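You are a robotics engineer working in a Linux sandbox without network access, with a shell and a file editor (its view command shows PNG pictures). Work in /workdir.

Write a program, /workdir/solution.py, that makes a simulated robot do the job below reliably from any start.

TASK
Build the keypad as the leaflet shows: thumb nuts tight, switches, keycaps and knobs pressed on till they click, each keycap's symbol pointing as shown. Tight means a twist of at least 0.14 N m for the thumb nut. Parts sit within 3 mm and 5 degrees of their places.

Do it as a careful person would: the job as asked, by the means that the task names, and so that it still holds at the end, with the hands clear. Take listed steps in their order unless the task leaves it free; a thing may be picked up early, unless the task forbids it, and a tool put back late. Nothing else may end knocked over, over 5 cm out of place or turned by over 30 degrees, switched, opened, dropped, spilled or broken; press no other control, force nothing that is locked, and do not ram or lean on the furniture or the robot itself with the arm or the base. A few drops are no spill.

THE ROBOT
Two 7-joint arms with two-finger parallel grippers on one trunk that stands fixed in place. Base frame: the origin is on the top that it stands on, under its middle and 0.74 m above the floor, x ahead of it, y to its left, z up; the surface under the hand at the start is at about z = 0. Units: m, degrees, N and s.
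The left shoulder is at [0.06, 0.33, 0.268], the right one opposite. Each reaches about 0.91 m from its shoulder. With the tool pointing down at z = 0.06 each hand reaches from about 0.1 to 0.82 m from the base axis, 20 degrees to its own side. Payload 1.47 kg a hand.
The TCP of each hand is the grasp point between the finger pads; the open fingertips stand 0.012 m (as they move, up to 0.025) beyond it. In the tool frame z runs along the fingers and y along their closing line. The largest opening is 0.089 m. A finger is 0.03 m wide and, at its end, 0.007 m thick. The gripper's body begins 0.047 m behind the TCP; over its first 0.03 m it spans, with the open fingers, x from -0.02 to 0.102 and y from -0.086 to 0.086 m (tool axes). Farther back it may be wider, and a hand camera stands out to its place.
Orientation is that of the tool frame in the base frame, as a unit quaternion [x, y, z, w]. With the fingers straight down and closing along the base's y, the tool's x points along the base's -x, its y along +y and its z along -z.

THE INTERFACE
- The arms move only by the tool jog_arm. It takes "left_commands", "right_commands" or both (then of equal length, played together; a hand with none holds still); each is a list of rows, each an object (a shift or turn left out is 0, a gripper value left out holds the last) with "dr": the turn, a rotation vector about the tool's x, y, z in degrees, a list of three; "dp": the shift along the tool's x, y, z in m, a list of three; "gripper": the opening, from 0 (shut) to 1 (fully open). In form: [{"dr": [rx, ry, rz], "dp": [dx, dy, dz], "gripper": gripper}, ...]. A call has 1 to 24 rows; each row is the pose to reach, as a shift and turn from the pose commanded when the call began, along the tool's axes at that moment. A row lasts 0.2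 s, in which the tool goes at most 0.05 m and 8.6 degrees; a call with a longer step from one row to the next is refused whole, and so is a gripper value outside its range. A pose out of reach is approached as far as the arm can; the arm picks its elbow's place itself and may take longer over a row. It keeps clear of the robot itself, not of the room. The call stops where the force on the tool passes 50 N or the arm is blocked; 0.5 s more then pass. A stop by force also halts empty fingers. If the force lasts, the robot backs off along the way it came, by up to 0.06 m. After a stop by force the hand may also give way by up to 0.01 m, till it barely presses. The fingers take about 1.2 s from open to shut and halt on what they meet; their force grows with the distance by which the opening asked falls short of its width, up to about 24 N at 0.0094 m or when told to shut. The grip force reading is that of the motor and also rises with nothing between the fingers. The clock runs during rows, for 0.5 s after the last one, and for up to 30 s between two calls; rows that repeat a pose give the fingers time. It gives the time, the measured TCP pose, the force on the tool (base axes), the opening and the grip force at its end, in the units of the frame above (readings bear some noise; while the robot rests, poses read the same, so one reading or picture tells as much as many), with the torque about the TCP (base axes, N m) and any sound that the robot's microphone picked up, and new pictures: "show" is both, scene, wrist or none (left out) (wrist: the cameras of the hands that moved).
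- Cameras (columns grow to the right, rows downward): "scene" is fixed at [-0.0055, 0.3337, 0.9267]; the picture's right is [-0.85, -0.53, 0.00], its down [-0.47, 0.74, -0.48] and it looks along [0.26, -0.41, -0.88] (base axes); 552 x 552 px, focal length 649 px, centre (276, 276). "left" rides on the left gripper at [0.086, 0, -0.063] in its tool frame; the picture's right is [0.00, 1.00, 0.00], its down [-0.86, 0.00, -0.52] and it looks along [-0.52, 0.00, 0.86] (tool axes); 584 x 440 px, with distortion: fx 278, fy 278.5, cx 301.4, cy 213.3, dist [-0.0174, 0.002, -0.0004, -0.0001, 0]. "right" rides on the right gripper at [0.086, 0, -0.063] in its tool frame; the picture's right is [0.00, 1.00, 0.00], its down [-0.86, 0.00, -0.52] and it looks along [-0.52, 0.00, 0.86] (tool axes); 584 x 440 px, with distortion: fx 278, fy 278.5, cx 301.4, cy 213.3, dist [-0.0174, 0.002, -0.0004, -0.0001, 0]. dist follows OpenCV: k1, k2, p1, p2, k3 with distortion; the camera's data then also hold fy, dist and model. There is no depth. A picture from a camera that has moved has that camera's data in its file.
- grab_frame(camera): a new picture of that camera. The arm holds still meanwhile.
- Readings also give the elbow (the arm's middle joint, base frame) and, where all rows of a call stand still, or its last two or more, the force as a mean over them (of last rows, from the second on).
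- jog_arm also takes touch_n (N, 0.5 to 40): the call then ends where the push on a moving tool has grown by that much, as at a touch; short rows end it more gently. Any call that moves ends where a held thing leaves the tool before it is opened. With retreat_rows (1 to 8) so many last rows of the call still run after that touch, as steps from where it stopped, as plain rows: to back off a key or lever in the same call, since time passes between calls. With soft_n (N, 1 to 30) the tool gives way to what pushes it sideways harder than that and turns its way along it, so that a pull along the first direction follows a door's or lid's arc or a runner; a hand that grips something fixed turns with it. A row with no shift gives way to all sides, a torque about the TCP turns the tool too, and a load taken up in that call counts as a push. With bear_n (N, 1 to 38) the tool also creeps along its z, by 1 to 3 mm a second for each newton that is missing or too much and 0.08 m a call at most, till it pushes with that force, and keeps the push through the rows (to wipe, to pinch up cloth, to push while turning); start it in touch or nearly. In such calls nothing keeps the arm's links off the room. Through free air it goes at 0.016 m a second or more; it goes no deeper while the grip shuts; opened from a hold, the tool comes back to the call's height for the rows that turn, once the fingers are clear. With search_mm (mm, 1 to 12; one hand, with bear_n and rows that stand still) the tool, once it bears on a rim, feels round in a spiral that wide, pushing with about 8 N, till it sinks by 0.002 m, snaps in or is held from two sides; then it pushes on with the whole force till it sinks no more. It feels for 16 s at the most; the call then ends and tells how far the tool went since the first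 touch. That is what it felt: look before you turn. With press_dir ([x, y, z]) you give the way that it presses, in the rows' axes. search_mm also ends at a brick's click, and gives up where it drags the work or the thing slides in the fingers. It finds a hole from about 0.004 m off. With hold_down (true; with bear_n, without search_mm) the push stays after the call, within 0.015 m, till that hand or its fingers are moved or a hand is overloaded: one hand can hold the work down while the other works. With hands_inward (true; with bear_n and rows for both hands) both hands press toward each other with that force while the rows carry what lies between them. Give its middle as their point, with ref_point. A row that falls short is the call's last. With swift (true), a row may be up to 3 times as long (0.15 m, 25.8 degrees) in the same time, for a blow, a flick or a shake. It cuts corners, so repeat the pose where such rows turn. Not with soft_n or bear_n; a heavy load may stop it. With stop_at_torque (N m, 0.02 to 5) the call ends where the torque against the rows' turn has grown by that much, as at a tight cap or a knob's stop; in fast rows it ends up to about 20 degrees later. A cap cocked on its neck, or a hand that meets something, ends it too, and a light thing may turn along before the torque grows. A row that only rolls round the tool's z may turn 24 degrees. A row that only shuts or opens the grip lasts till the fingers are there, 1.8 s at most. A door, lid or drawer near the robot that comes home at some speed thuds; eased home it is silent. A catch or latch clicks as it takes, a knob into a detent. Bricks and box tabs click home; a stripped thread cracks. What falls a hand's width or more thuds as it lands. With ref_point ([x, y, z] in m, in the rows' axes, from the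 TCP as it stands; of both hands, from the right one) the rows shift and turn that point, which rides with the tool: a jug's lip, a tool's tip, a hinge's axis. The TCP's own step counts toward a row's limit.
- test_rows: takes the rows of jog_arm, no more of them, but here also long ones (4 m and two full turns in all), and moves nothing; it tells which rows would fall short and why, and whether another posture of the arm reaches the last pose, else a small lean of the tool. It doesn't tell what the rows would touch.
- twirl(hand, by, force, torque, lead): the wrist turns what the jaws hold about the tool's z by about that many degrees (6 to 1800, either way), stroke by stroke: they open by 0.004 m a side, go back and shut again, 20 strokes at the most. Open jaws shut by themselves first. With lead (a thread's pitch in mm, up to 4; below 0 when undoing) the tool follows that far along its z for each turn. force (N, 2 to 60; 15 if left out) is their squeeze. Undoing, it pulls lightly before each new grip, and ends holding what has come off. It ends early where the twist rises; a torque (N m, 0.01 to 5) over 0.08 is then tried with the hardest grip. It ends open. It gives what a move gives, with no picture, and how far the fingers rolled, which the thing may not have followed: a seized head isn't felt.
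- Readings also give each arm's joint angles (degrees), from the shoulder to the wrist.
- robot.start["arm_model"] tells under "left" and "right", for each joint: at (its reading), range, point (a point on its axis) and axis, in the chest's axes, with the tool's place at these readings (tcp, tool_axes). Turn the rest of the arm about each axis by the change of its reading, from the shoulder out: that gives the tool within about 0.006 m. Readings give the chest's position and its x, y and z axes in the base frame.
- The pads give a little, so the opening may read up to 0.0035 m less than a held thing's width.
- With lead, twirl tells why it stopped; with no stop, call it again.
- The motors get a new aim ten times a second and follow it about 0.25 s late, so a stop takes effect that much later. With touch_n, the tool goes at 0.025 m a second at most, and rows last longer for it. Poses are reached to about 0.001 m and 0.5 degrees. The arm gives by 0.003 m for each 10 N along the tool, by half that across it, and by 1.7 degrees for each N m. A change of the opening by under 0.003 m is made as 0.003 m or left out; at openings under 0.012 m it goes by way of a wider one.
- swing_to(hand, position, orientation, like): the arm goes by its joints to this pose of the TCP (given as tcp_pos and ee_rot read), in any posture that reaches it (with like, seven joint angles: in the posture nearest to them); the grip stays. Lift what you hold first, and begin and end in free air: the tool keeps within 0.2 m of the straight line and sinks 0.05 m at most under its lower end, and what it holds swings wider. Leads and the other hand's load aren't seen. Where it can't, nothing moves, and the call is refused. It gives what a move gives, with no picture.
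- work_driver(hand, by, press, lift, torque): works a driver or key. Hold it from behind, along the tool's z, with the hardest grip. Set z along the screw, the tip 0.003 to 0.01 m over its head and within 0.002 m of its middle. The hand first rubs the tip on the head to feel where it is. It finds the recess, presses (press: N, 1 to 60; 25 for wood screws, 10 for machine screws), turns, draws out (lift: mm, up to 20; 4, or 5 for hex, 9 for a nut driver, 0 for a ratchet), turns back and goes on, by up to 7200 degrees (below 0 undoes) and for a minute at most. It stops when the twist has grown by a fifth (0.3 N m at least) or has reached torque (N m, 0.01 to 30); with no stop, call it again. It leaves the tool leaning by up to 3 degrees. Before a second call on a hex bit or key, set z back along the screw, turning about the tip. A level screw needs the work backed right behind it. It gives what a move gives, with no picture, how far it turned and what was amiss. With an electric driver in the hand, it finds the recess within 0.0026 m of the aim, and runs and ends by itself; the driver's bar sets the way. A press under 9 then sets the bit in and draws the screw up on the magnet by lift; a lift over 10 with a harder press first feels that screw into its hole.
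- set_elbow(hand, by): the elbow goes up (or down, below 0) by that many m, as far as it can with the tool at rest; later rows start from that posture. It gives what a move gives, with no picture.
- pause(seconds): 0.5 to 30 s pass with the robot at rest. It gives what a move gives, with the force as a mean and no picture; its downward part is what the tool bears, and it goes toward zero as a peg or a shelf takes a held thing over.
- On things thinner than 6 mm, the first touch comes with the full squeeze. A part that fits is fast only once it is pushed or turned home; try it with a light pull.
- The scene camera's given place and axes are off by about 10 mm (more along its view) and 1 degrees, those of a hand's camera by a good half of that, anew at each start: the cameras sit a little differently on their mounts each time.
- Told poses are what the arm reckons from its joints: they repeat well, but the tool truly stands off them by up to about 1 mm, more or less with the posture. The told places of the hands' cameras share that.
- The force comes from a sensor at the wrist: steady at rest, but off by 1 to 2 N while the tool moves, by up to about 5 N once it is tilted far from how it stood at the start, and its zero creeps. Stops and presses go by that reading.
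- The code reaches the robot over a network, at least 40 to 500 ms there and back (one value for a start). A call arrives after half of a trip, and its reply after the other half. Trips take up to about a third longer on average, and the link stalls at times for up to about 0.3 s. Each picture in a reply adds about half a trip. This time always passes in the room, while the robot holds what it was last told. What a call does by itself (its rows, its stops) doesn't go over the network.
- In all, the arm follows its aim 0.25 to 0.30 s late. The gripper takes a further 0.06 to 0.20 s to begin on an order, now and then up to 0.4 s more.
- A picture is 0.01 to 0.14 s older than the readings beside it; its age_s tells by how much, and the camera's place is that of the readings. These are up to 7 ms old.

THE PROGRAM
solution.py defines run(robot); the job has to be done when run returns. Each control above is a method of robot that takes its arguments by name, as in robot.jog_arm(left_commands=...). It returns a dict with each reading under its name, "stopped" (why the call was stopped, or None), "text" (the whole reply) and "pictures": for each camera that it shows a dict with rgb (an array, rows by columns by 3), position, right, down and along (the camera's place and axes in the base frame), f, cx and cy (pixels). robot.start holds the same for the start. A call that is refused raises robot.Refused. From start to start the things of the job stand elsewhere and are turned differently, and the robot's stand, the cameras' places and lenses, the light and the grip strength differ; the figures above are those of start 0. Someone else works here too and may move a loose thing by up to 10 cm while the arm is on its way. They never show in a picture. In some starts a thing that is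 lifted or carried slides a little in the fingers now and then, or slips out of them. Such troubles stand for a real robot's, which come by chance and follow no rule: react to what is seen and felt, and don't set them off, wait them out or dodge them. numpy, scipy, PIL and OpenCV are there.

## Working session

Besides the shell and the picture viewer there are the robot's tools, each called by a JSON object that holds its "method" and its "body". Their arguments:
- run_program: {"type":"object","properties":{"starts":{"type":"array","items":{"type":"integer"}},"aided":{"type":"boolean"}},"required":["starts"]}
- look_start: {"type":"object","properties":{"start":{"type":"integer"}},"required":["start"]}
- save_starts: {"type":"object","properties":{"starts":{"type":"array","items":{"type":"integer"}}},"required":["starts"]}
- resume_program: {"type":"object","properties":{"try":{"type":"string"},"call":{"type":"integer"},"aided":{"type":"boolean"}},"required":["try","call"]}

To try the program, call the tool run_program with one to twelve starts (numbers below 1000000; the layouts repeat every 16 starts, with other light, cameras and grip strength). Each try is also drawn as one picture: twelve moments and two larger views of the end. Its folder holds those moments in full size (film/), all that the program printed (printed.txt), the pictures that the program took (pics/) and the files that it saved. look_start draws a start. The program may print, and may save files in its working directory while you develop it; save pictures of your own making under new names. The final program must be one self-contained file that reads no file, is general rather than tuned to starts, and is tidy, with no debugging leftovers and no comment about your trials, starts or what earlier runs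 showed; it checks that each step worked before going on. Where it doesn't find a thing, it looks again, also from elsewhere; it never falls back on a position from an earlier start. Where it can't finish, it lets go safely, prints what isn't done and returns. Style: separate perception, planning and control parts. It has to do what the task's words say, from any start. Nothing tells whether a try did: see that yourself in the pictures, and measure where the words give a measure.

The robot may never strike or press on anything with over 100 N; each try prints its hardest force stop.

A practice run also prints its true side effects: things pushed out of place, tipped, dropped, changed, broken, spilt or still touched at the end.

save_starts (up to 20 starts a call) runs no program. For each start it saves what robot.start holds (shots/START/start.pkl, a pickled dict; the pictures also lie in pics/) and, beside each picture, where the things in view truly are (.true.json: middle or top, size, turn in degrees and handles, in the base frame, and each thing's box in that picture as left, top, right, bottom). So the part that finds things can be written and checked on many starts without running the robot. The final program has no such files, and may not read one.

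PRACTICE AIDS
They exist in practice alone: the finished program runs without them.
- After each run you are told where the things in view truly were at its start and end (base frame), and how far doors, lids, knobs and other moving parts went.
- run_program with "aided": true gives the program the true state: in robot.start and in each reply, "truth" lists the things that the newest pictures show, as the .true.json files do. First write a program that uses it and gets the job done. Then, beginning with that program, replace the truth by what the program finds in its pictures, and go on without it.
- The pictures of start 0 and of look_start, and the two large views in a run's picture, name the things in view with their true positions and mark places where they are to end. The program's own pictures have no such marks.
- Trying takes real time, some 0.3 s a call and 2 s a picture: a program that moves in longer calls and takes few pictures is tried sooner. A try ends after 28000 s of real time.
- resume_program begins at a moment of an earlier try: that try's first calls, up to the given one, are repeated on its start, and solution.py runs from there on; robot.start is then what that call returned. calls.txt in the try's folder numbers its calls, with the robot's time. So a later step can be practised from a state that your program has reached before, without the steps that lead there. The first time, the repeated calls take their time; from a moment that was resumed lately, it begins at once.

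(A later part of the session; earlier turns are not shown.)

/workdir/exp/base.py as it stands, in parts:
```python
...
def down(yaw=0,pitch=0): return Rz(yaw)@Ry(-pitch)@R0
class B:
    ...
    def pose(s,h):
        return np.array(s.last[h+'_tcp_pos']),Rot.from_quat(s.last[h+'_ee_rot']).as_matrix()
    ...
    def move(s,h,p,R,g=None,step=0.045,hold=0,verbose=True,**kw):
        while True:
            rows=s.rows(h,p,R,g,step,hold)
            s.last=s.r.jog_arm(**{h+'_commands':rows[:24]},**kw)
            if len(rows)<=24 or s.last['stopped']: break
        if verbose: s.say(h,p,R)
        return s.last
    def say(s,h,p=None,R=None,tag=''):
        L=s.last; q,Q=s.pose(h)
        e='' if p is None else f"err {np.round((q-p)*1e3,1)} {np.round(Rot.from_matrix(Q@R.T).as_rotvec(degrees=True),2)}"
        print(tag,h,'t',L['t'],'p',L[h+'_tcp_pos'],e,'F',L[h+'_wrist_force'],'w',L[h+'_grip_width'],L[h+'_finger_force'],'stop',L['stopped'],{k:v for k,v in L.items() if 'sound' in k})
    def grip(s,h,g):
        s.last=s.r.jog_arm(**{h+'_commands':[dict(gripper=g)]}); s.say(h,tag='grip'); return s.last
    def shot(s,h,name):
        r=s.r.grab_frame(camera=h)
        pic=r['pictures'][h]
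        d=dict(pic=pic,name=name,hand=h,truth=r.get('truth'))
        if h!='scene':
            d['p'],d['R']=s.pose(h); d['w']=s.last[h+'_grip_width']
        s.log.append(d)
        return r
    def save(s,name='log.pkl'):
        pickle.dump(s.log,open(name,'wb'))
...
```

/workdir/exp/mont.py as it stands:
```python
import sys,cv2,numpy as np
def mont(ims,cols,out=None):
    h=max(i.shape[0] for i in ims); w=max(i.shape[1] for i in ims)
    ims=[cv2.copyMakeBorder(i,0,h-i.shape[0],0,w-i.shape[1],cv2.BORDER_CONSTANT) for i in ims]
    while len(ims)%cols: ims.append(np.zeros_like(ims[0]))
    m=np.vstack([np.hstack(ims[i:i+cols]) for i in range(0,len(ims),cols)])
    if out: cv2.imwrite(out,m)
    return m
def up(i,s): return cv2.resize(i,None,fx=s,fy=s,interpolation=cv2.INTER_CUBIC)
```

View /workdir/v/a.png

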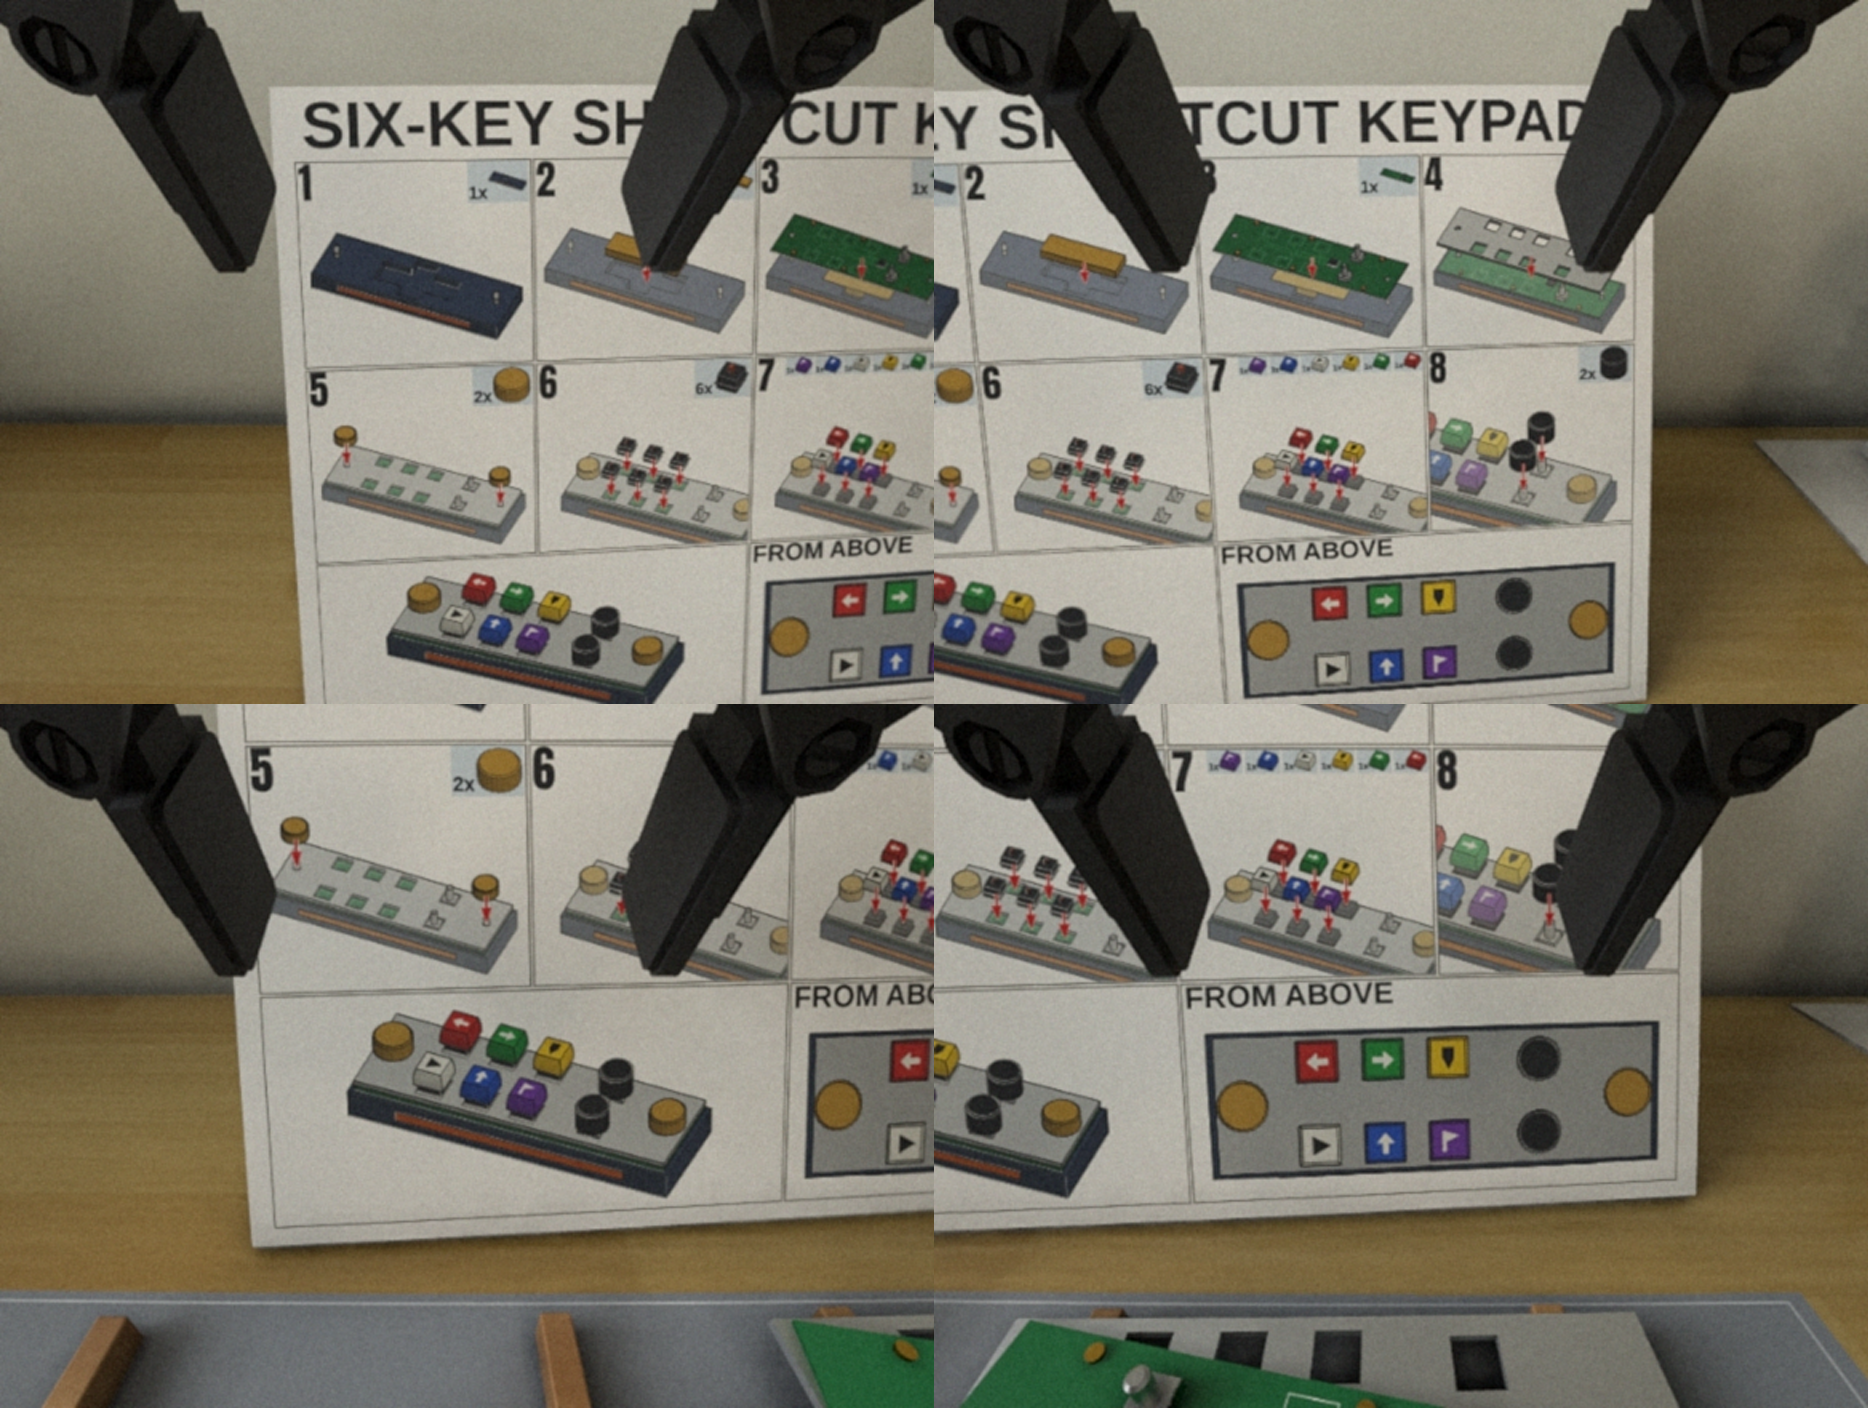

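View /workdir/v/b.png

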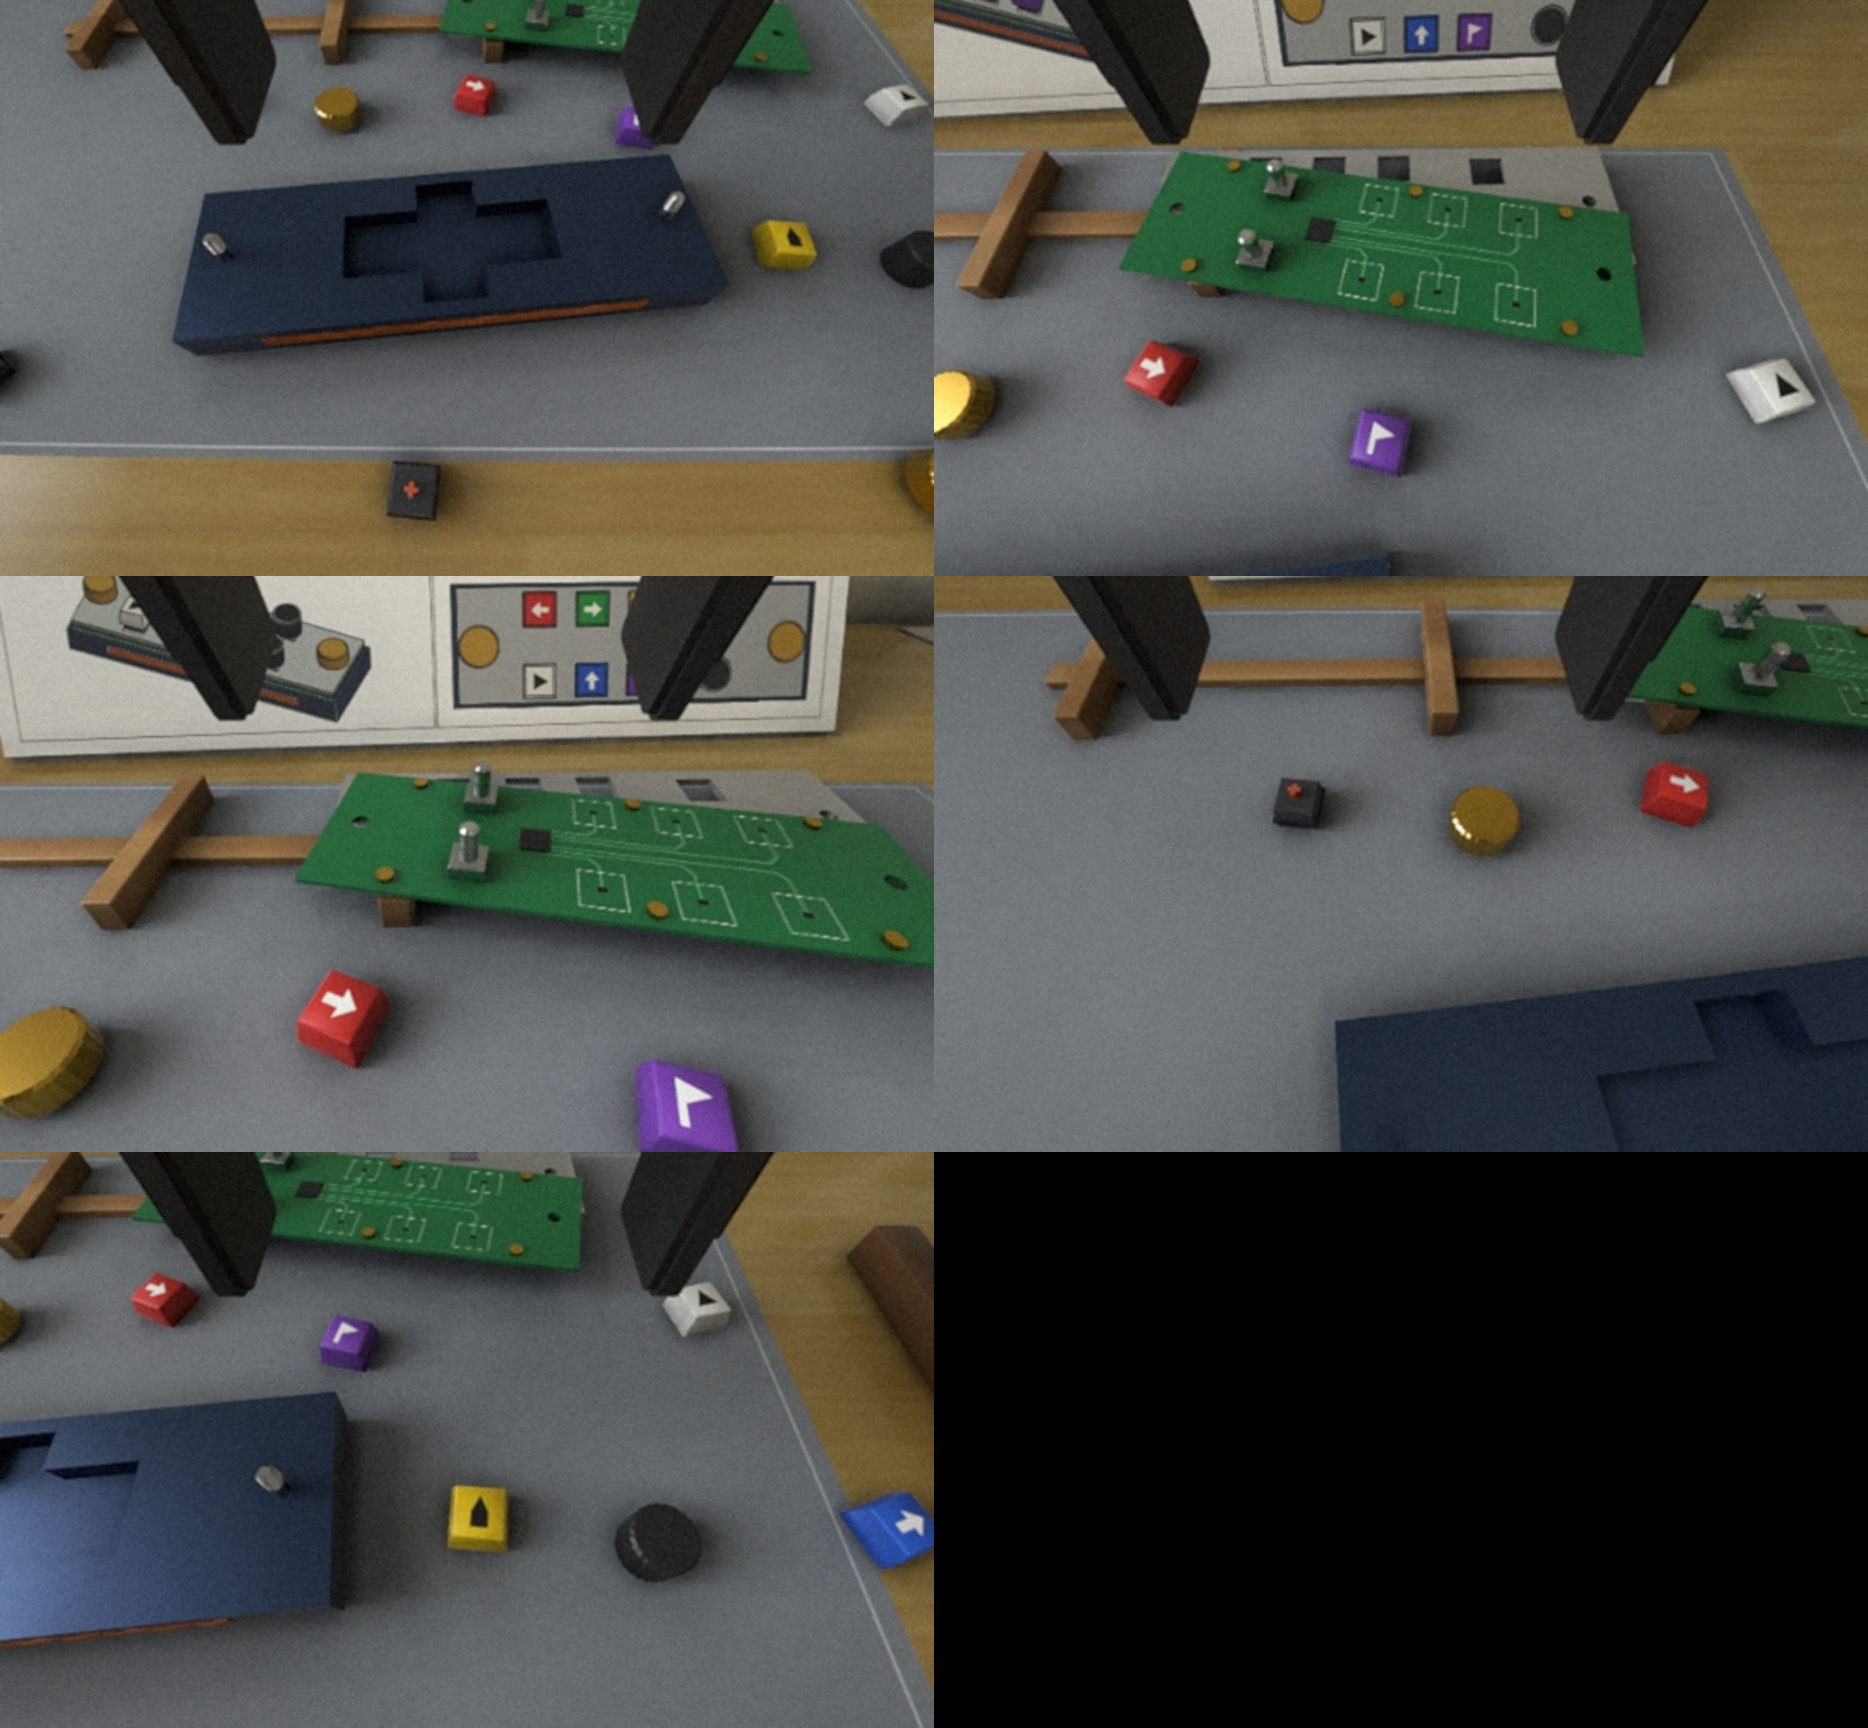

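```bash
cd /workdir; cat exp/base.py > solution.py; cat >> solution.py <<'EOF'
def run(robot):
    b=B(robot); h='left'
    p=np.array([0.3,0.13,0.08]); R=down(90)
    b.move(h,p,R)
    for i in range(4): b.move(h,p,R)
    b.last=robot.pause(seconds=1.0); b.say(h,p,R,'pause')
    for d in ([0.001,0,0],[0.001,0.0005,0],[0,0,0],[0,0,-0.01],[0,0,-0.02]):
        b.move(h,p+d,R,hold=2)
    for g in (1,0.85,0.7,0.55,0.4,0.3,0.2,0.1,0.0):
        b.move(h,(0.3,0.13,0.034),R,verbose=False)
        b.grip(h,g); b.shot(h,'g%g'%g)
        b.move(h,(0.3,0.13,0.0),R,step=0.002,touch_n=3)
    print(b.last['text'])
    b.move(h,(0.3,0.13,0.1),R,g=1)
    for tgt,yaw in [((0.003,0.092,0.02),180),((0.003,0.092,0.02),214),((0.003,0.092,0.02),124),((0.104,-0.261,0.03),126),((0.104,-0.261,0.03),216),((0.102,0.217,0.02),152),((0.102,0.217,0.02),-28),((0.05,0,0.03),180)]:
        p0,Ra=b.pose(h)
        rows=[]
        for q,y in [((tgt[0],tgt[1],0.2),(90+yaw)/2),((tgt[0],tgt[1],0.2),yaw),(tgt,yaw)]:
            rows.append(dict(dp=(Ra.T@(np.array(q)-p0)).tolist(),dr=[0,0,-(y-90)]))
        r=robot.test_rows(left_commands=rows)
        print(tgt,yaw,{k:v for k,v in r.items() if k!='truth'})
    b.save()
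EOF
```

```text
(no output)
```

{"method": "run_program", "body": {"starts": [0]}}

```text
start 0: the program ran to its end; ended at 64 s after 56 calls; force stops 0; side effects: none; picture: runs/003_start0/film.png
truly, at the start (base frame, m): keypad case middle [0.28, -0.07, 0.017], turned -84.0 degrees; brass weight middle [0.102, 0.217, 0.005], turned -28.0 degrees; circuit board middle [0.421, -0.162, 0.027], turned 80.0 degrees; switch plate middle [0.44, -0.163, 0.016], turned -89.0 degrees; thumb nut middle [0.362, -0.013, 0.007], turned 139.0 degrees; thumb nut middle [0.197, -0.23, 0.007], turned 1.0 degrees; key switch middle [0.369, 0.048, 0.008], turned -96.0 degrees; key switch middle [0.151, -0.056, 0.008], turned 3.0 degrees; key switch middle [0.375, 0.257, 0.008], turned -97.0 degrees; key switch middle [0.196, -0.059, 0.008], turned -4.0 degrees; key switch middle [0.207, 0.239, 0.008], turned -131.0 degrees; key switch middle [0.232, 0.101, 0.008], turned 145.0 degrees; red keycap middle [0.374, -0.082, 0.006], turned 68.0 degrees; green keycap middle [0.104, -0.261, 0.006], turned 126.0 degrees; yellow keycap middle [0.286, -0.21, 0.006], turned 85.0 degrees; white keycap middle [0.369, -0.3, 0.006], turned 14.0 degrees
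truly, at the end (base frame, m): keypad case middle [0.28, -0.07, 0.017], turned -84.0 degrees; brass weight middle [0.102, 0.217, 0.005], turned -28.0 degrees; circuit board middle [0.421, -0.162, 0.027], turned 80.0 degrees; switch plate middle [0.44, -0.163, 0.016], turned -89.0 degrees; thumb nut middle [0.362, -0.013, 0.007], turned 139.0 degrees; thumb nut middle [0.197, -0.23, 0.007], turned 1.0 degrees; key switch middle [0.369, 0.048, 0.008], turned -96.0 degrees; key switch middle [0.151, -0.056, 0.008], turned 3.0 degrees; key switch middle [0.375, 0.257, 0.008], turned -97.0 degrees; key switch middle [0.196, -0.059, 0.008], turned -4.0 degrees; key switch middle [0.207, 0.239, 0.008], turned -131.0 degrees; key switch middle [0.232, 0.101, 0.008], turned 145.0 degrees; red keycap middle [0.374, -0.082, 0.006], turned 68.0 degrees; green keycap middle [0.104, -0.261, 0.006], turned 126.0 degrees; yellow keycap middle [0.286, -0.21, 0.006], turned 85.0 degrees; white keycap middle [0.369, -0.3, 0.006], turned 14.0 degrees
04, -0.261, 0.03) 126 {'stopped': None, 'text': 'left hand would fall short: row 1, 2, 3 (row 1: the arm would meet the other arm; short by 0.123 m and 5.0 degrees; no clear posture reaches the last pose from here)', 'left hand would fall short': 'row 1, 2, 3 (row 1: the arm would meet the other arm; short by 0.123 m and 5.0 degrees; no clear posture reaches the last pose from here)', 'pictures': {}}
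(0.104, -0.261, 0.03) 216 {'stopped': None, 'text': 'left hand would fall short: row 1, 2, 3 (row 1: the arm would meet the other arm; short by 0.106 m and 15.0 degrees; no clear posture reaches the last pose from here)', 'left hand would fall short': 'row 1, 2, 3 (row 1: the arm would meet the other arm; short by 0.106 m and 15.0 degrees; no clear posture reaches the last pose from here)', 'pictures': {}}
(0.102, 0.217, 0.02) 152 {'stopped': None, 'text': "left hand would fall short: row 2, 3 (row 2: the arm would meet the robot's body; short by 0.0 m and 11.0 degrees; no clear posture reaches the last pose from here; it does with the tool turned by [-4.0, 14.0, 0.0] degrees about the base axes)", 'left hand would fall short': "row 2, 3 (row 2: the arm would meet the robot's body; short by 0.0 m and 11.0 degrees; no clear posture reaches the last pose from here; it does with the tool turned by [-4.0, 14.0, 0.0] degrees about the base axes)", 'pictures': {}}
(0.102, 0.217, 0.02) -28 {'stopped': None, 'text': "left hand would fall short: row 1, 2, 3 (row 1: the arm would meet the robot's body; short by 0.041 m and 10.0 degrees; no clear posture reaches the last pose from here; it does with the tool turned by [14.0, 4.0, 0.0] degrees about the base axes)", 'left hand would fall short': "row 1, 2, 3 (row 1: the arm would meet the robot's body; short by 0.041 m and 10.0 degrees; no clear posture reaches the last pose from here; it does with the tool turned by [14.0, 4.0, 0.0] degrees about the base axes)", 'pictures': {}}
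(0.05, 0, 0.03) 180 {'stopped': None, 'text': "left hand would fall short: row 3 (row 3: the arm would meet the robot's body; short by 0.078 m and 0.0 degrees; no clear posture reaches the last pose from here; it does with the tool turned by [0.0, 15.0, 0.0] degrees about the base axes)", 'left hand would fall short': "row 3 (row 3: the arm would meet the robot's body; short by 0.078 m and 0.0 degrees; no clear posture reaches the last pose from here; it does with the tool turned by [0.0, 15.0, 0.0] degrees about the base axes)", 'pictures': {}}
```

```bash
cd /workdir; cat $(ls -d runs/* | tail -1)/printed.txt | grep -v "^right_\|^chest"
```

```text
 left t 2.9 p [0.2993, 0.1306, 0.0797] err [-0.7  0.6 -0.3] [0.   0.16 0.16] F [-0.4, 0.6, -0.3] w 0.0888 0.0 stop None {}
 left t 3.9 p [0.3005, 0.1294, 0.0811] err [ 0.5 -0.6  1.1] [0.   0.16 0.16] F [-0.1, 0.4, 0.3] w 0.0888 0.1 stop None {}
 left t 4.9 p [0.2998, 0.1303, 0.0793] err [-0.2  0.3 -0.7] [-0.16 -0.49 -0.49] F [0.1, 0.1, -0.5] w 0.0888 0.1 stop None {}
 left t 5.9 p [0.3002, 0.1303, 0.0805] err [0.2 0.3 0.5] [0.   0.32 0.16] F [0.0, 0.1, -0.5] w 0.0888 0.0 stop None {}
 left t 6.9 p [0.3, 0.1301, 0.0791] err [ 0.   0.1 -0.9] [ 0.32 -0.16  0.  ] F [-0.1, 0.1, -0.4] w 0.0888 0.2 stop None {}
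pause left t 8.6 p [0.3, 0.1301, 0.0792] err [ 0.   0.1 -0.8] [ 0.32 -0.16  0.08] F [-0.2, -0.1, -0.4] w 0.0888 0.1 stop None {}
 left t 10.0 p [0.3009, 0.1291, 0.0803] err [-0.1 -0.9  0.3] [0.   0.32 0.08] F [0.3, -0.1, -0.7] w 0.0888 0.0 stop None {}
 left t 11.3 p [0.3007, 0.1306, 0.0801] err [-0.3  0.1  0.1] [-0.08 -0.41  0.  ] F [-0.2, 0.3, -0.1] w 0.0888 0.1 stop None {}
 left t 12.7 p [0.3008, 0.1306, 0.08] err [0.8 0.6 0. ] [0.   0.32 0.  ] F [-0.3, -0.1, -0.5] w 0.0888 0.2 stop None {}
 left t 14.1 p [0.2997, 0.1301, 0.0698] err [-0.3  0.1 -0.2] [ 0.16 -0.32  0.16] F [0.1, 0.7, -0.3] w 0.0888 0.0 stop None {}
 left t 15.5 p [0.2996, 0.1304, 0.0606] err [-0.4  0.4  0.6] [-0.08  0.24 -0.32] F [0.2, 0.4, -0.1] w 0.0888 0.0 stop None {}
grip left t 17.4 p [0.3004, 0.1299, 0.0337]  F [-0.2, 0.2, -0.8] w 0.0888 0.1 stop None {}
 left t 21.1 p [0.3007, 0.1289, 0.0123] err [ 0.7 -1.1 12.3] [-0.16  0.    0.16] F [0.1, -0.1, 0.3] w 0.0888 0.0 stop stopped in row 13 (left hand): the force on the tool changed by as much as was asked; the commanded pose now lies on the row's line, as far along as the tool got {}
grip left t 23.5 p [0.2994, 0.1306, 0.0342]  F [-0.2, -0.1, -0.1] w 0.076 0.0 stop None {}
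 left t 26.9 p [0.3004, 0.1299, 0.0169] err [ 0.4 -0.1 16.9] [0. 0. 0.] F [0.1, 0.0, 0.7] w 0.076 0.3 stop stopped in row 11 (left hand): the force on the tool changed by as much as was asked; the commanded pose now lies on the row's line, as far along as the tool got {}
grip left t 29.2 p [0.2998, 0.1305, 0.0337]  F [0.1, -0.2, -0.5] w 0.062 0.0 stop None {}
 left t 32.1 p [0.2995, 0.1296, 0.0207] err [-0.5 -0.4 20.7] [0. 0. 0.] F [0.0, 0.1, 0.6] w 0.062 0.5 stop stopped in row 9 (left hand): the force on the tool changed by as much as was asked; the commanded pose now lies on the row's line, as far along as the tool got {}
grip left t 34.4 p [0.2997, 0.13, 0.0339]  F [0.1, 0.2, -0.2] w 0.0488 0.0 stop None {}
 left t 37.0 p [0.2999, 0.1298, 0.0228] err [-0.1 -0.2 22.8] [0. 0. 0.] F [-0.3, -0.4, -0.2] w 0.0488 0.0 stop stopped in row 7 (left hand): the force on the tool changed by as much as was asked; the commanded pose now lies on the row's line, as far along as the tool got {}
grip left t 39.4 p [0.2999, 0.1315, 0.0342]  F [-0.1, -0.2, 0.1] w 0.036 0.0 stop None {}
 left t 41.9 p [0.3004, 0.1297, 0.0244] err [ 0.4 -0.3 24.4] [-0.   -0.16  0.  ] F [-0.1, -0.2, 0.2] w 0.036 0.0 stop stopped in row 7 (left hand): the force on the tool changed by as much as was asked; the commanded pose now lies on the row's line, as far along as the tool got {}
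grip left t 44.2 p [0.2996, 0.1309, 0.0337]  F [0.3, 0.0, -0.5] w 0.0268 0.1 stop None {}
 left t 46.6 p [0.3, 0.1303, 0.025] err [ 0.   0.3 25. ] [0. 0. 0.] F [0.0, -0.2, 0.3] w 0.0268 0.2 stop stopped in row 6 (left hand): the force on the tool changed by as much as was asked; the commanded pose now lies on the row's line, as far along as the tool got {}
grip left t 48.8 p [0.3003, 0.13, 0.0342]  F [0.3, -0.2, -0.5] w 0.018 0.1 stop None {}
 left t 51.2 p [0.3, 0.1294, 0.0252] err [ 0.  -0.6 25.2] [0. 0. 0.] F [-0.1, -0.3, 0.6] w 0.018 0.0 stop stopped in row 7 (left hand): the force on the tool changed by as much as was asked; the commanded pose now lies on the row's line, as far along as the tool got {}
grip left t 53.4 p [0.3003, 0.1308, 0.0338]  F [-0.2, -0.3, -0.4] w 0.008 0.0 stop None {}
 left t 55.7 p [0.2993, 0.1301, 0.0249] err [-0.7  0.1 24.9] [0. 0. 0.] F [-0.2, 0.1, 0.1] w 0.008 0.1 stop stopped in row 6 (left hand): the force on the tool changed by as much as was asked; the commanded pose now lies on the row's line, as far along as the tool got {}
grip left t 57.9 p [0.3008, 0.1303, 0.0342]  F [0.0, 0.3, -0.2] w 0.0 19.4 stop None {}
 left t 60.5 p [0.3003, 0.1298, 0.0243] err [ 0.3 -0.2 24.3] [0. 0. 0.] F [0.1, -0.6, 0.0] w 0.0 19.4 stop stopped in row 7 (left hand): the force on the tool changed by as much as was asked; the commanded pose now lies on the row's line, as far along as the tool got {}
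t: 60.5
left_tcp_pos: [0.3003, 0.1298, 0.0243]
left_ee_rot: [-0.707, 0.707, 0.0, 0.0]
left_wrist_force: [0.1, -0.6, 0.0]
left_torque: [0.08, 0.0, 0.01]
left_grip_width: 0.0
left_finger_force: 19.4
left_joint angles: [44.5, -2.2, -4.8, 161.2, -0.6, 21.0, -49.8]
left_elbow: [0.092, 0.3039, 0.563]
left joints allow a turn about the tool's z of: [120.0, -220.0]
stopped in row 7 (left hand): the force on the tool changed by as much as was asked; the commanded pose now lies on the row's line, as far along as the tool got
 left t 61.6 p [0.3004, 0.1303, 0.0995] err [ 0.4  0.3 -0.5] [ 0.16 -0.   -0.32] F [0.0, -0.3, -0.1] w 0.0496 0.1 stop None {}
(0.003, 0.092, 0.02) 180 {'stopped': None, 'text': "left hand would fall short: row 3 (row 3: the arm would meet the robot's body; short by 0.097 m and 0.0 degrees; no clear posture reaches the last pose from here)", 'left hand would fall short': "row 3 (row 3: the arm would meet the robot's body; short by 0.097 m and 0.0 degrees; no clear posture reaches the last pose from here)", 'pictures': {}}
(0.003, 0.092, 0.02) 214 {'stopped': None, 'text': "left hand would fall short: row 1, 2, 3 (row 1: the arm would meet the robot's body; short by 0.007 m and 1.0 degrees; no clear posture reaches the last pose from here)", 'left hand would fall short': "row 1, 2, 3 (row 1: the arm would meet the robot's body; short by 0.007 m and 1.0 degrees; no clear posture reaches the last pose from here)", 'pictures': {}}
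(0.003, 0.092, 0.02) 124 {'stopped': None, 'text': 'every row is in reach', 'every row is in reach': '', 'pictures': {}}
(0.104, -0.261, 0.03) 126 {'stopped': None, 'text': 'left hand would fall short: row 1, 2, 3 (row 1: the arm would meet the other arm; short by 0.123 m and 5.0 degrees; no clear posture reaches the last pose from here)', 'left hand would fall short': 'row 1, 2, 3 (row 1: the arm would meet the other arm; short by 0.123 m and 5.0 degrees; no clear posture reaches the last pose from here)', 'pictures': {}}
(0.104, -0.261, 0.03) 216 {'stopped': None, 'text': 'left hand would fall short: row 1, 2, 3 (row 1: the arm would meet the other arm; short by 0.106 m and 15.0 degrees; no clear posture reaches the last pose from here)', 'left hand would fall short': 'row 1, 2, 3 (row 1: the arm would meet the other arm; short by 0.106 m and 15.0 degrees; no clear posture reaches the last pose from here)', 'pictures': {}}
(0.102, 0.217, 0.02) 152 {'stopped': None, 'text': "left hand would fall short: row 2, 3 (row 2: the arm would meet the robot's body; short by 0.0 m and 11.0 degrees; no clear posture reaches the last pose from here; it does with the tool turned by [-4.0, 14.0, 0.0] degrees about the base axes)", 'left hand would fall short': "row 2, 3 (row 2: the arm would meet the robot's body; short by 0.0 m and 11.0 degrees; no clear posture reaches the last pose from here; it does with the tool turned by [-4.0, 14.0, 0.0] degrees about the base axes)", 'pictures': {}}
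(0.102, 0.217, 0.02) -28 {'stopped': None, 'text': "left hand would fall short: row 1, 2, 3 (row 1: the arm would meet the robot's body; short by 0.041 m and 10.0 degrees; no clear posture reaches the last pose from here; it does with the tool turned by [14.0, 4.0, 0.0] degrees about the base axes)", 'left hand would fall short': "row 1, 2, 3 (row 1: the arm would meet the robot's body; short by 0.041 m and 10.0 degrees; no clear posture reaches the last pose from here; it does with the tool turned by [14.0, 4.0, 0.0] degrees about the base axes)", 'pictures': {}}
(0.05, 0, 0.03) 180 {'stopped': None, 'text': "left hand would fall short: row 3 (row 3: the arm would meet the robot's body; short by 0.078 m and 0.0 degrees; no clear posture reaches the last pose from here; it does with the tool turned by [0.0, 15.0, 0.0] degrees about the base axes)", 'left hand would fall short': "row 3 (row 3: the arm would meet the robot's body; short by 0.078 m and 0.0 degrees; no clear posture reaches the last pose from here; it does with the tool turned by [0.0, 15.0, 0.0] degrees about the base axes)", 'pictures': {}}
```

```bash
cd /workdir; cat > exp/base.py <<'EOF'
import numpy as np, cv2, time, os, pickle
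from scipy.spatial.transform import Rotation as Rot
R0=np.diag([-1.,1,-1])
SH={'left':np.array([0.06,0.33]),'right':np.array([0.06,-0.33])}
def Rz(d): return Rot.from_euler('z',d,degrees=True).as_matrix()
def Ry(d): return Rot.from_euler('y',d,degrees=True).as_matrix()
def Rx(d): return Rot.from_euler('x',d,degrees=True).as_matrix()
def down(yaw=0,pitch=0): return Rz(yaw)@Ry(-pitch)@R0
def yaw_of(R): return np.degrees(np.arctan2(-R[0,1],R[1,1]))
def polar(h,p):
    d=np.array(p[:2])-SH[h]; return np.degrees(np.arctan2(d[1],d[0])),np.hypot(*d)
def tip(w): return 0.0252-0.055+np.sqrt(0.055**2-(w/2-0.009)**2)
class B:
    def __init__(s,robot):
        s.r=robot; s.last=robot.start; s.log=[]; s.cmd={}; s.n={}
        for h in SH: s.sync(h)
    def sync(s,h): s.cmd[h]=s.pose(h); s.n[h]=1
    def pose(s,h):
        return np.array(s.last[h+'_tcp_pos']),Rot.from_quat(s.last[h+'_ee_rot']).as_matrix()
    def rows(s,h,path,g=None):
        p0,Ra=s.cmd[h]
        rows=[dict(dp=(Ra.T@(np.array(p)-p0)).tolist(),dr=Rot.from_matrix(Ra.T@R).as_rotvec(degrees=True).tolist()) for p,R in path]
        if g is not None:
            for r in rows: r['gripper']=g
        return rows
    def play(s,h,path,g=None,verbose=True,tag='',**kw):
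        for i in range(0,len(path),20):
            part=path[i:i+20]
            s.last=s.r.jog_arm(**{h+'_commands':s.rows(h,part,g)},**kw)
            q,Q=s.pose(h); p,R=part[-1]; p=np.array(p,float)
            if s.last['stopped'] or np.linalg.norm(q-p)>0.003 or 'bear_n' in kw or 'soft_n' in kw:
                s.sync(h); 
                if s.last['stopped']: break
            else:
                s.n[h]=min(s.n[h]+1,8); k=1/s.n[h]
                s.cmd[h]=(p+k*(q-p),Rot.from_rotvec(k*Rot.from_matrix(Q@R.T).as_rotvec()).as_matrix()@R)
        if verbose or s.last['stopped']: s.say(h,*path[-1],tag=tag)
        return s.last
    def line(s,h,p,R=None,step=0.045,hold=0):
        p0,Ra=s.cmd[h]; p=np.array(p,float); R=Ra if R is None else R
        dr=Rot.from_matrix(Ra.T@R).as_rotvec()
        n=int(max(1,np.ceil(np.linalg.norm(p-p0)/step),np.ceil(np.degrees(np.linalg.norm(dr))/8.0)))
        path=[(p0+(p-p0)*(i+1)/n,Ra@Rot.from_rotvec(dr*(i+1)/n).as_matrix()) for i in range(n)]
        return path+[path[-1]]*hold
    def move(s,h,p,R=None,g=None,step=0.045,hold=0,**kw):
        return s.play(h,s.line(h,p,R,step,hold),g,**kw)
    def arc(s,h,p,yaw,pitch=0):
        p0,Ra=s.cmd[h]; a0,r0=polar(h,p0); a1,r1=polar(h,p); y0=yaw_of(Ra)
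        pi0=np.degrees(np.arcsin(np.clip((Rz(-y0)@Ra)[0,2],-1,1)))
        y0=a0+(y0-a0)%360; y1=a1+(yaw-a1)%360
        n=int(max(1,np.ceil(np.hypot(np.radians(a1-a0)*max(r0,r1),np.hypot(r1-r0,p[2]-p0[2]))/0.04),np.ceil(np.hypot(y1-y0,pitch-pi0)/7.6)))
        out=[]
        for i in range(1,n+1):
            t=i/n; a=np.radians(a0+(a1-a0)*t); r=r0+(r1-r0)*t
            out.append((np.array([SH[h][0]+r*np.cos(a),SH[h][1]+r*np.sin(a),p0[2]+(p[2]-p0[2])*t]),down(y0+(y1-y0)*t,pi0+(pitch-pi0)*t)))
        return out
    def go(s,h,p,yaw,pitch=0,g=None,**kw): return s.play(h,s.arc(h,p,yaw,pitch),g,**kw)
    def say(s,h,p=None,R=None,tag=''):
        L=s.last; q,Q=s.pose(h)
        e='' if p is None else f"err {np.round((q-p)*1e3,1)} {np.round(Rot.from_matrix(Q@R.T).as_rotvec(degrees=True),1)}"
        extra=[l for l in L['text'].split('\n') if not l.startswith(('left_','right_','chest','t:','left joints','right joints'))]
        print(tag,h[0],'t',L['t'],L[h+'_tcp_pos'],e,'F',L[h+'_wrist_force'],'T',L[h+'_torque'],'w',L[h+'_grip_width'],L[h+'_finger_force'],[x[:200] for x in extra])
    def grip(s,h,g):
        return s.play(h,[s.cmd[h]],g,tag='grip')
    def shot(s,h,name):
        r=s.r.grab_frame(camera=h)
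        d=dict(pic=r['pictures'][h],name=name,hand=h,truth=r.get('truth'))
        if h!='scene':
            d['p'],d['R']=s.pose(h); d['w']=s.last[h+'_grip_width']; d['q']=s.last[h+'_joint angles']
        s.log.append(d)
        return d
    def save(s,name='log.pkl'):
        pickle.dump(s.log,open(name,'wb'))
    def look(s,h,target,dist,yaw,pitch,name,g=None,ang=31):
        R=down(yaw,pitch)
        along=R@np.array([-np.sin(np.radians(ang)),0,np.cos(np.radians(ang))]); cam=np.array(target)-dist*along
        s.go(h,cam-R@np.array([0.086,0,-0.063]),yaw,pitch,g,verbose=False)
        return s.shot(h,name)
EOF
cat exp/base.py > solution.py; cat >> solution.py <<'EOF'
def run(robot):
    b=B(robot)
    for h,sg in (('left',1),('right',-1)):
        b.go(h,(0.3,0.5*sg,0.3),120 if sg>0 else 240)
    b.shot('scene','scene')
    for h,sg in (('right',-1),('left',1)):
        for p,yaw,pitch in [((0.38,0.36,0.22),60,0),((0.22,0.16,0.22),120,0),((0.22,0.19,0.24),180,0),((0.16,0.06,0.24),180,0),((0.36,0.0,0.2),200,0),((0.33,0.05,0.2),270,0),((0.33,0.16,0.22),10,0),((0.34,0.05,0.17),20,20)]:
            b.go(h,(p[0],p[1]*sg,p[2]),yaw*sg,pitch); b.shot(h,'survey')
        b.go(h,(0.3,0.5*sg,0.3),120 if sg>0 else 240)
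    b.save()
EOF
```

```text
(no output)
```

{"method": "run_program", "body": {"starts": [0], "aided": true}}

```text
start 0: the program ran to its end; ended at 76 s after 40 calls; force stops 0; side effects: none; picture: runs/004_start0/film.png
truly, at the start (base frame, m): keypad case middle [0.28, -0.07, 0.017], turned -84.0 degrees; brass weight middle [0.102, 0.217, 0.005], turned -28.0 degrees; circuit board middle [0.421, -0.162, 0.027], turned 80.0 degrees; switch plate middle [0.44, -0.163, 0.016], turned -89.0 degrees; thumb nut middle [0.362, -0.013, 0.007], turned 139.0 degrees; thumb nut middle [0.197, -0.23, 0.007], turned 1.0 degrees; key switch middle [0.369, 0.048, 0.008], turned -96.0 degrees; key switch middle [0.151, -0.056, 0.008], turned 3.0 degrees; key switch middle [0.375, 0.257, 0.008], turned -97.0 degrees; key switch middle [0.196, -0.059, 0.008], turned -4.0 degrees; key switch middle [0.207, 0.239, 0.008], turned -131.0 degrees; key switch middle [0.232, 0.101, 0.008], turned 145.0 degrees; red keycap middle [0.374, -0.082, 0.006], turned 68.0 degrees; green keycap middle [0.104, -0.261, 0.006], turned 126.0 degrees; yellow keycap middle [0.286, -0.21, 0.006], turned 85.0 degrees; white keycap middle [0.369, -0.3, 0.006], turned 14.0 degrees
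truly, at the end (base frame, m): keypad case middle [0.28, -0.07, 0.017], turned -84.0 degrees; circuit board middle [0.421, -0.162, 0.027], turned 80.0 degrees; switch plate middle [0.44, -0.163, 0.016], turned -89.0 degrees; thumb nut middle [0.362, -0.013, 0.007], turned 139.0 degrees; thumb nut middle [0.197, -0.23, 0.007], turned 1.0 degrees; key switch middle [0.369, 0.048, 0.008], turned -96.0 degrees; key switch middle [0.151, -0.056, 0.008], turned 3.0 degrees; key switch middle [0.375, 0.257, 0.008], turned -97.0 degrees; key switch middle [0.196, -0.059, 0.008], turned -4.0 degrees; key switch middle [0.207, 0.239, 0.008], turned -131.0 degrees; key switch middle [0.232, 0.101, 0.008], turned 145.0 degrees; red keycap middle [0.374, -0.082, 0.006], turned 68.0 degrees; green keycap middle [0.104, -0.261, 0.006], turned 126.0 degrees; yellow keycap middle [0.286, -0.21, 0.006], turned 85.0 degrees; white keycap middle [0.369, -0.3, 0.006], turned 14.0 degrees; blue keycap middle [0.282, -0.336, 0.006], turned -161.0 degrees
0.   0.  -0.1] F [0.0, -0.5, -0.3] T [0.07, 0.0, 0.0] w 0.0888 0.0 []
 r t 12.6 [0.3004, -0.4996, 0.2997] err [ 0.4  0.4 -0.3] [-0.2 -0.4 -0.1] F [0.1, 0.1, 0.2] T [-0.02, 0.01, 0.0] w 0.0888 0.2 []
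 r t 15.5 [0.3801, -0.3601, 0.2198] err [ 0.1 -0.1 -0.2] [ 0.2  0.  -0.1] F [-0.3, -0.1, -0.4] T [0.02, 0.0, 0.0] w 0.0888 0.1 []
 r t 18.2 [0.2205, -0.1599, 0.2197] err [ 0.5  0.1 -0.3] [-0.  -0.2 -0.3] F [0.3, -0.1, 0.1] T [0.02, 0.08, 0.0] w 0.0888 0.0 []
 r t 21.0 [0.2203, -0.1897, 0.2404] err [0.3 0.3 0.4] [ 0.   0.  -0.3] F [0.2, 0.0, 0.0] T [0.0, 0.04, 0.0] w 0.0888 0.1 []
 r t 23.1 [0.1601, -0.0596, 0.2401] err [0.1 0.4 0.1] [-0.2 -0.1 -0.2] F [-0.1, -0.1, 0.1] T [0.01, -0.01, 0.01] w 0.0888 0.0 []
 r t 25.4 [0.3609, 0.0002, 0.1998] err [ 0.9  0.2 -0.2] [-0.1  0.2 -0.1] F [0.1, -0.6, 0.3] T [0.07, 0.0, 0.0] w 0.0888 0.1 []
 r t 28.6 [0.3308, -0.0501, 0.2] err [ 0.8 -0.1  0. ] [-0.1 -0.1  0. ] F [0.0, 0.0, -0.2] T [0.0, 0.02, 0.0] w 0.0888 0.1 []
 r t 37.6 [0.3309, -0.1601, 0.2203] err [ 0.9 -0.1  0.3] [-0.1  0.1  0. ] F [-0.2, 0.0, 0.0] T [0.01, -0.03, 0.0] w 0.0888 0.0 []
 r t 39.5 [0.3401, -0.0495, 0.1696] err [ 0.1  0.5 -0.4] [0.  0.1 0.1] F [0.2, -0.1, -0.3] T [0.02, 0.0, 0.01] w 0.0888 0.1 []
 r t 43.7 [0.3, -0.5004, 0.2998] err [ 0.  -0.4 -0.2] [ 0.3 -0.2 -0.3] F [-0.1, -0.1, -0.1] T [0.01, 0.0, 0.0] w 0.0888 0.0 []
 l t 46.1 [0.3801, 0.3599, 0.2207] err [ 0.1 -0.1  0.7] [-0.1  0.1  0.2] F [0.0, 0.0, 0.1] T [-0.01, 0.0, 0.01] w 0.0888 0.0 []
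 l t 48.8 [0.2194, 0.1602, 0.2194] err [-0.6  0.2 -0.6] [ 0.2 -0.4  0.3] F [-0.4, 0.3, -0.7] T [-0.03, -0.03, 0.02] w 0.0888 0.0 []
 l t 51.7 [0.2204, 0.1899, 0.2402] err [ 0.4 -0.1  0.2] [0. 0. 0.] F [0.1, 0.2, -0.2] T [-0.03, 0.03, 0.0] w 0.0888 0.0 []
 l t 54.6 [0.1604, 0.0605, 0.2402] err [0.4 0.5 0.2] [-0.1  0.  -0.1] F [-0.1, 0.1, -0.3] T [-0.02, -0.01, 0.0] w 0.0888 0.1 []
 l t 57.1 [0.3609, 0.0006, 0.1993] err [ 0.9  0.6 -0.7] [-0.   0.2 -0.1] F [0.2, -0.3, -0.2] T [0.05, 0.03, 0.01] w 0.0888 0.1 []
 l t 60.2 [0.3304, 0.0506, 0.1997] err [ 0.4  0.6 -0.3] [0.  0.2 0.2] F [0.5, -0.1, -0.5] T [0.01, 0.06, 0.0] w 0.0888 0.1 []
 l t 69.1 [0.3296, 0.16, 0.2197] err [-0.4  0.  -0.3] [-0.   0.1 -0. ] F [-0.3, -0.2, -0.1] T [0.02, -0.04, 0.0] w 0.0888 0.1 []
 l t 71.1 [0.3396, 0.05, 0.1699] err [-0.4  0.  -0.1] [-0.1  0.1  0.2] F [-0.1, -0.1, -0.2] T [0.04, 0.0, 0.01] w 0.0888 0.0 []
 l t 76.0 [0.3003, 0.4994, 0.2995] err [ 0.3 -0.6 -0.5] [-0.2 -0.  -0.1] F [0.1, 0.0, -0.1] T [0.01, 0.02, 0.01] w 0.0888 0.1 []
```

```bash
cd /workdir; D=$(ls -d runs/* | tail -1); cut -c1-100 $D/printed.txt; python3 -c "
import sys; sys.path.insert(0,'exp')
from mont import *
import pickle
L=pickle.load(open('$D/log.pkl','rb'))
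I=[cv2.rotate(d['pic']['rgb'][:,:,::-1].copy(),cv2.ROTATE_180) for d in L[1:]]
mont([up(i,0.75) for i in I],4,'v/a.png')
"
```

```text
 l t 4.7 [0.3007, 0.4997, 0.3] err [ 0.7 -0.3  0. ] [ 0.   0.  -0.1] F [0.0, -0.5, -0.3] T [0.07, 0.
 r t 12.6 [0.3004, -0.4996, 0.2997] err [ 0.4  0.4 -0.3] [-0.2 -0.4 -0.1] F [0.1, 0.1, 0.2] T [-0.02
 r t 15.5 [0.3801, -0.3601, 0.2198] err [ 0.1 -0.1 -0.2] [ 0.2  0.  -0.1] F [-0.3, -0.1, -0.4] T [0.
 r t 18.2 [0.2205, -0.1599, 0.2197] err [ 0.5  0.1 -0.3] [-0.  -0.2 -0.3] F [0.3, -0.1, 0.1] T [0.02
 r t 21.0 [0.2203, -0.1897, 0.2404] err [0.3 0.3 0.4] [ 0.   0.  -0.3] F [0.2, 0.0, 0.0] T [0.0, 0.0
 r t 23.1 [0.1601, -0.0596, 0.2401] err [0.1 0.4 0.1] [-0.2 -0.1 -0.2] F [-0.1, -0.1, 0.1] T [0.01, 
 r t 25.4 [0.3609, 0.0002, 0.1998] err [ 0.9  0.2 -0.2] [-0.1  0.2 -0.1] F [0.1, -0.6, 0.3] T [0.07,
 r t 28.6 [0.3308, -0.0501, 0.2] err [ 0.8 -0.1  0. ] [-0.1 -0.1  0. ] F [0.0, 0.0, -0.2] T [0.0, 0.
 r t 37.6 [0.3309, -0.1601, 0.2203] err [ 0.9 -0.1  0.3] [-0.1  0.1  0. ] F [-0.2, 0.0, 0.0] T [0.01
 r t 39.5 [0.3401, -0.0495, 0.1696] err [ 0.1  0.5 -0.4] [0.  0.1 0.1] F [0.2, -0.1, -0.3] T [0.02, 
 r t 43.7 [0.3, -0.5004, 0.2998] err [ 0.  -0.4 -0.2] [ 0.3 -0.2 -0.3] F [-0.1, -0.1, -0.1] T [0.01,
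 l t 46.1 [0.3801, 0.3599, 0.2207] err [ 0.1 -0.1  0.7] [-0.1  0.1  0.2] F [0.0, 0.0, 0.1] T [-0.01,
 l t 48.8 [0.2194, 0.1602, 0.2194] err [-0.6  0.2 -0.6] [ 0.2 -0.4  0.3] F [-0.4, 0.3, -0.7] T [-0.0
 l t 51.7 [0.2204, 0.1899, 0.2402] err [ 0.4 -0.1  0.2] [0. 0. 0.] F [0.1, 0.2, -0.2] T [-0.03, 0.03
 l t 54.6 [0.1604, 0.0605, 0.2402] err [0.4 0.5 0.2] [-0.1  0.  -0.1] F [-0.1, 0.1, -0.3] T [-0.02, 
 l t 57.1 [0.3609, 0.0006, 0.1993] err [ 0.9  0.6 -0.7] [-0.   0.2 -0.1] F [0.2, -0.3, -0.2] T [0.05
 l t 60.2 [0.3304, 0.0506, 0.1997] err [ 0.4  0.6 -0.3] [0.  0.2 0.2] F [0.5, -0.1, -0.5] T [0.01, 0
 l t 69.1 [0.3296, 0.16, 0.2197] err [-0.4  0.  -0.3] [-0.   0.1 -0. ] F [-0.3, -0.2, -0.1] T [0.02,
 l t 71.1 [0.3396, 0.05, 0.1699] err [-0.4  0.  -0.1] [-0.1  0.1  0.2] F [-0.1, -0.1, -0.2] T [0.04,
 l t 76.0 [0.3003, 0.4994, 0.2995] err [ 0.3 -0.6 -0.5] [-0.2 -0.  -0.1] F [0.1, 0.0, -0.1] T [0.01,
```

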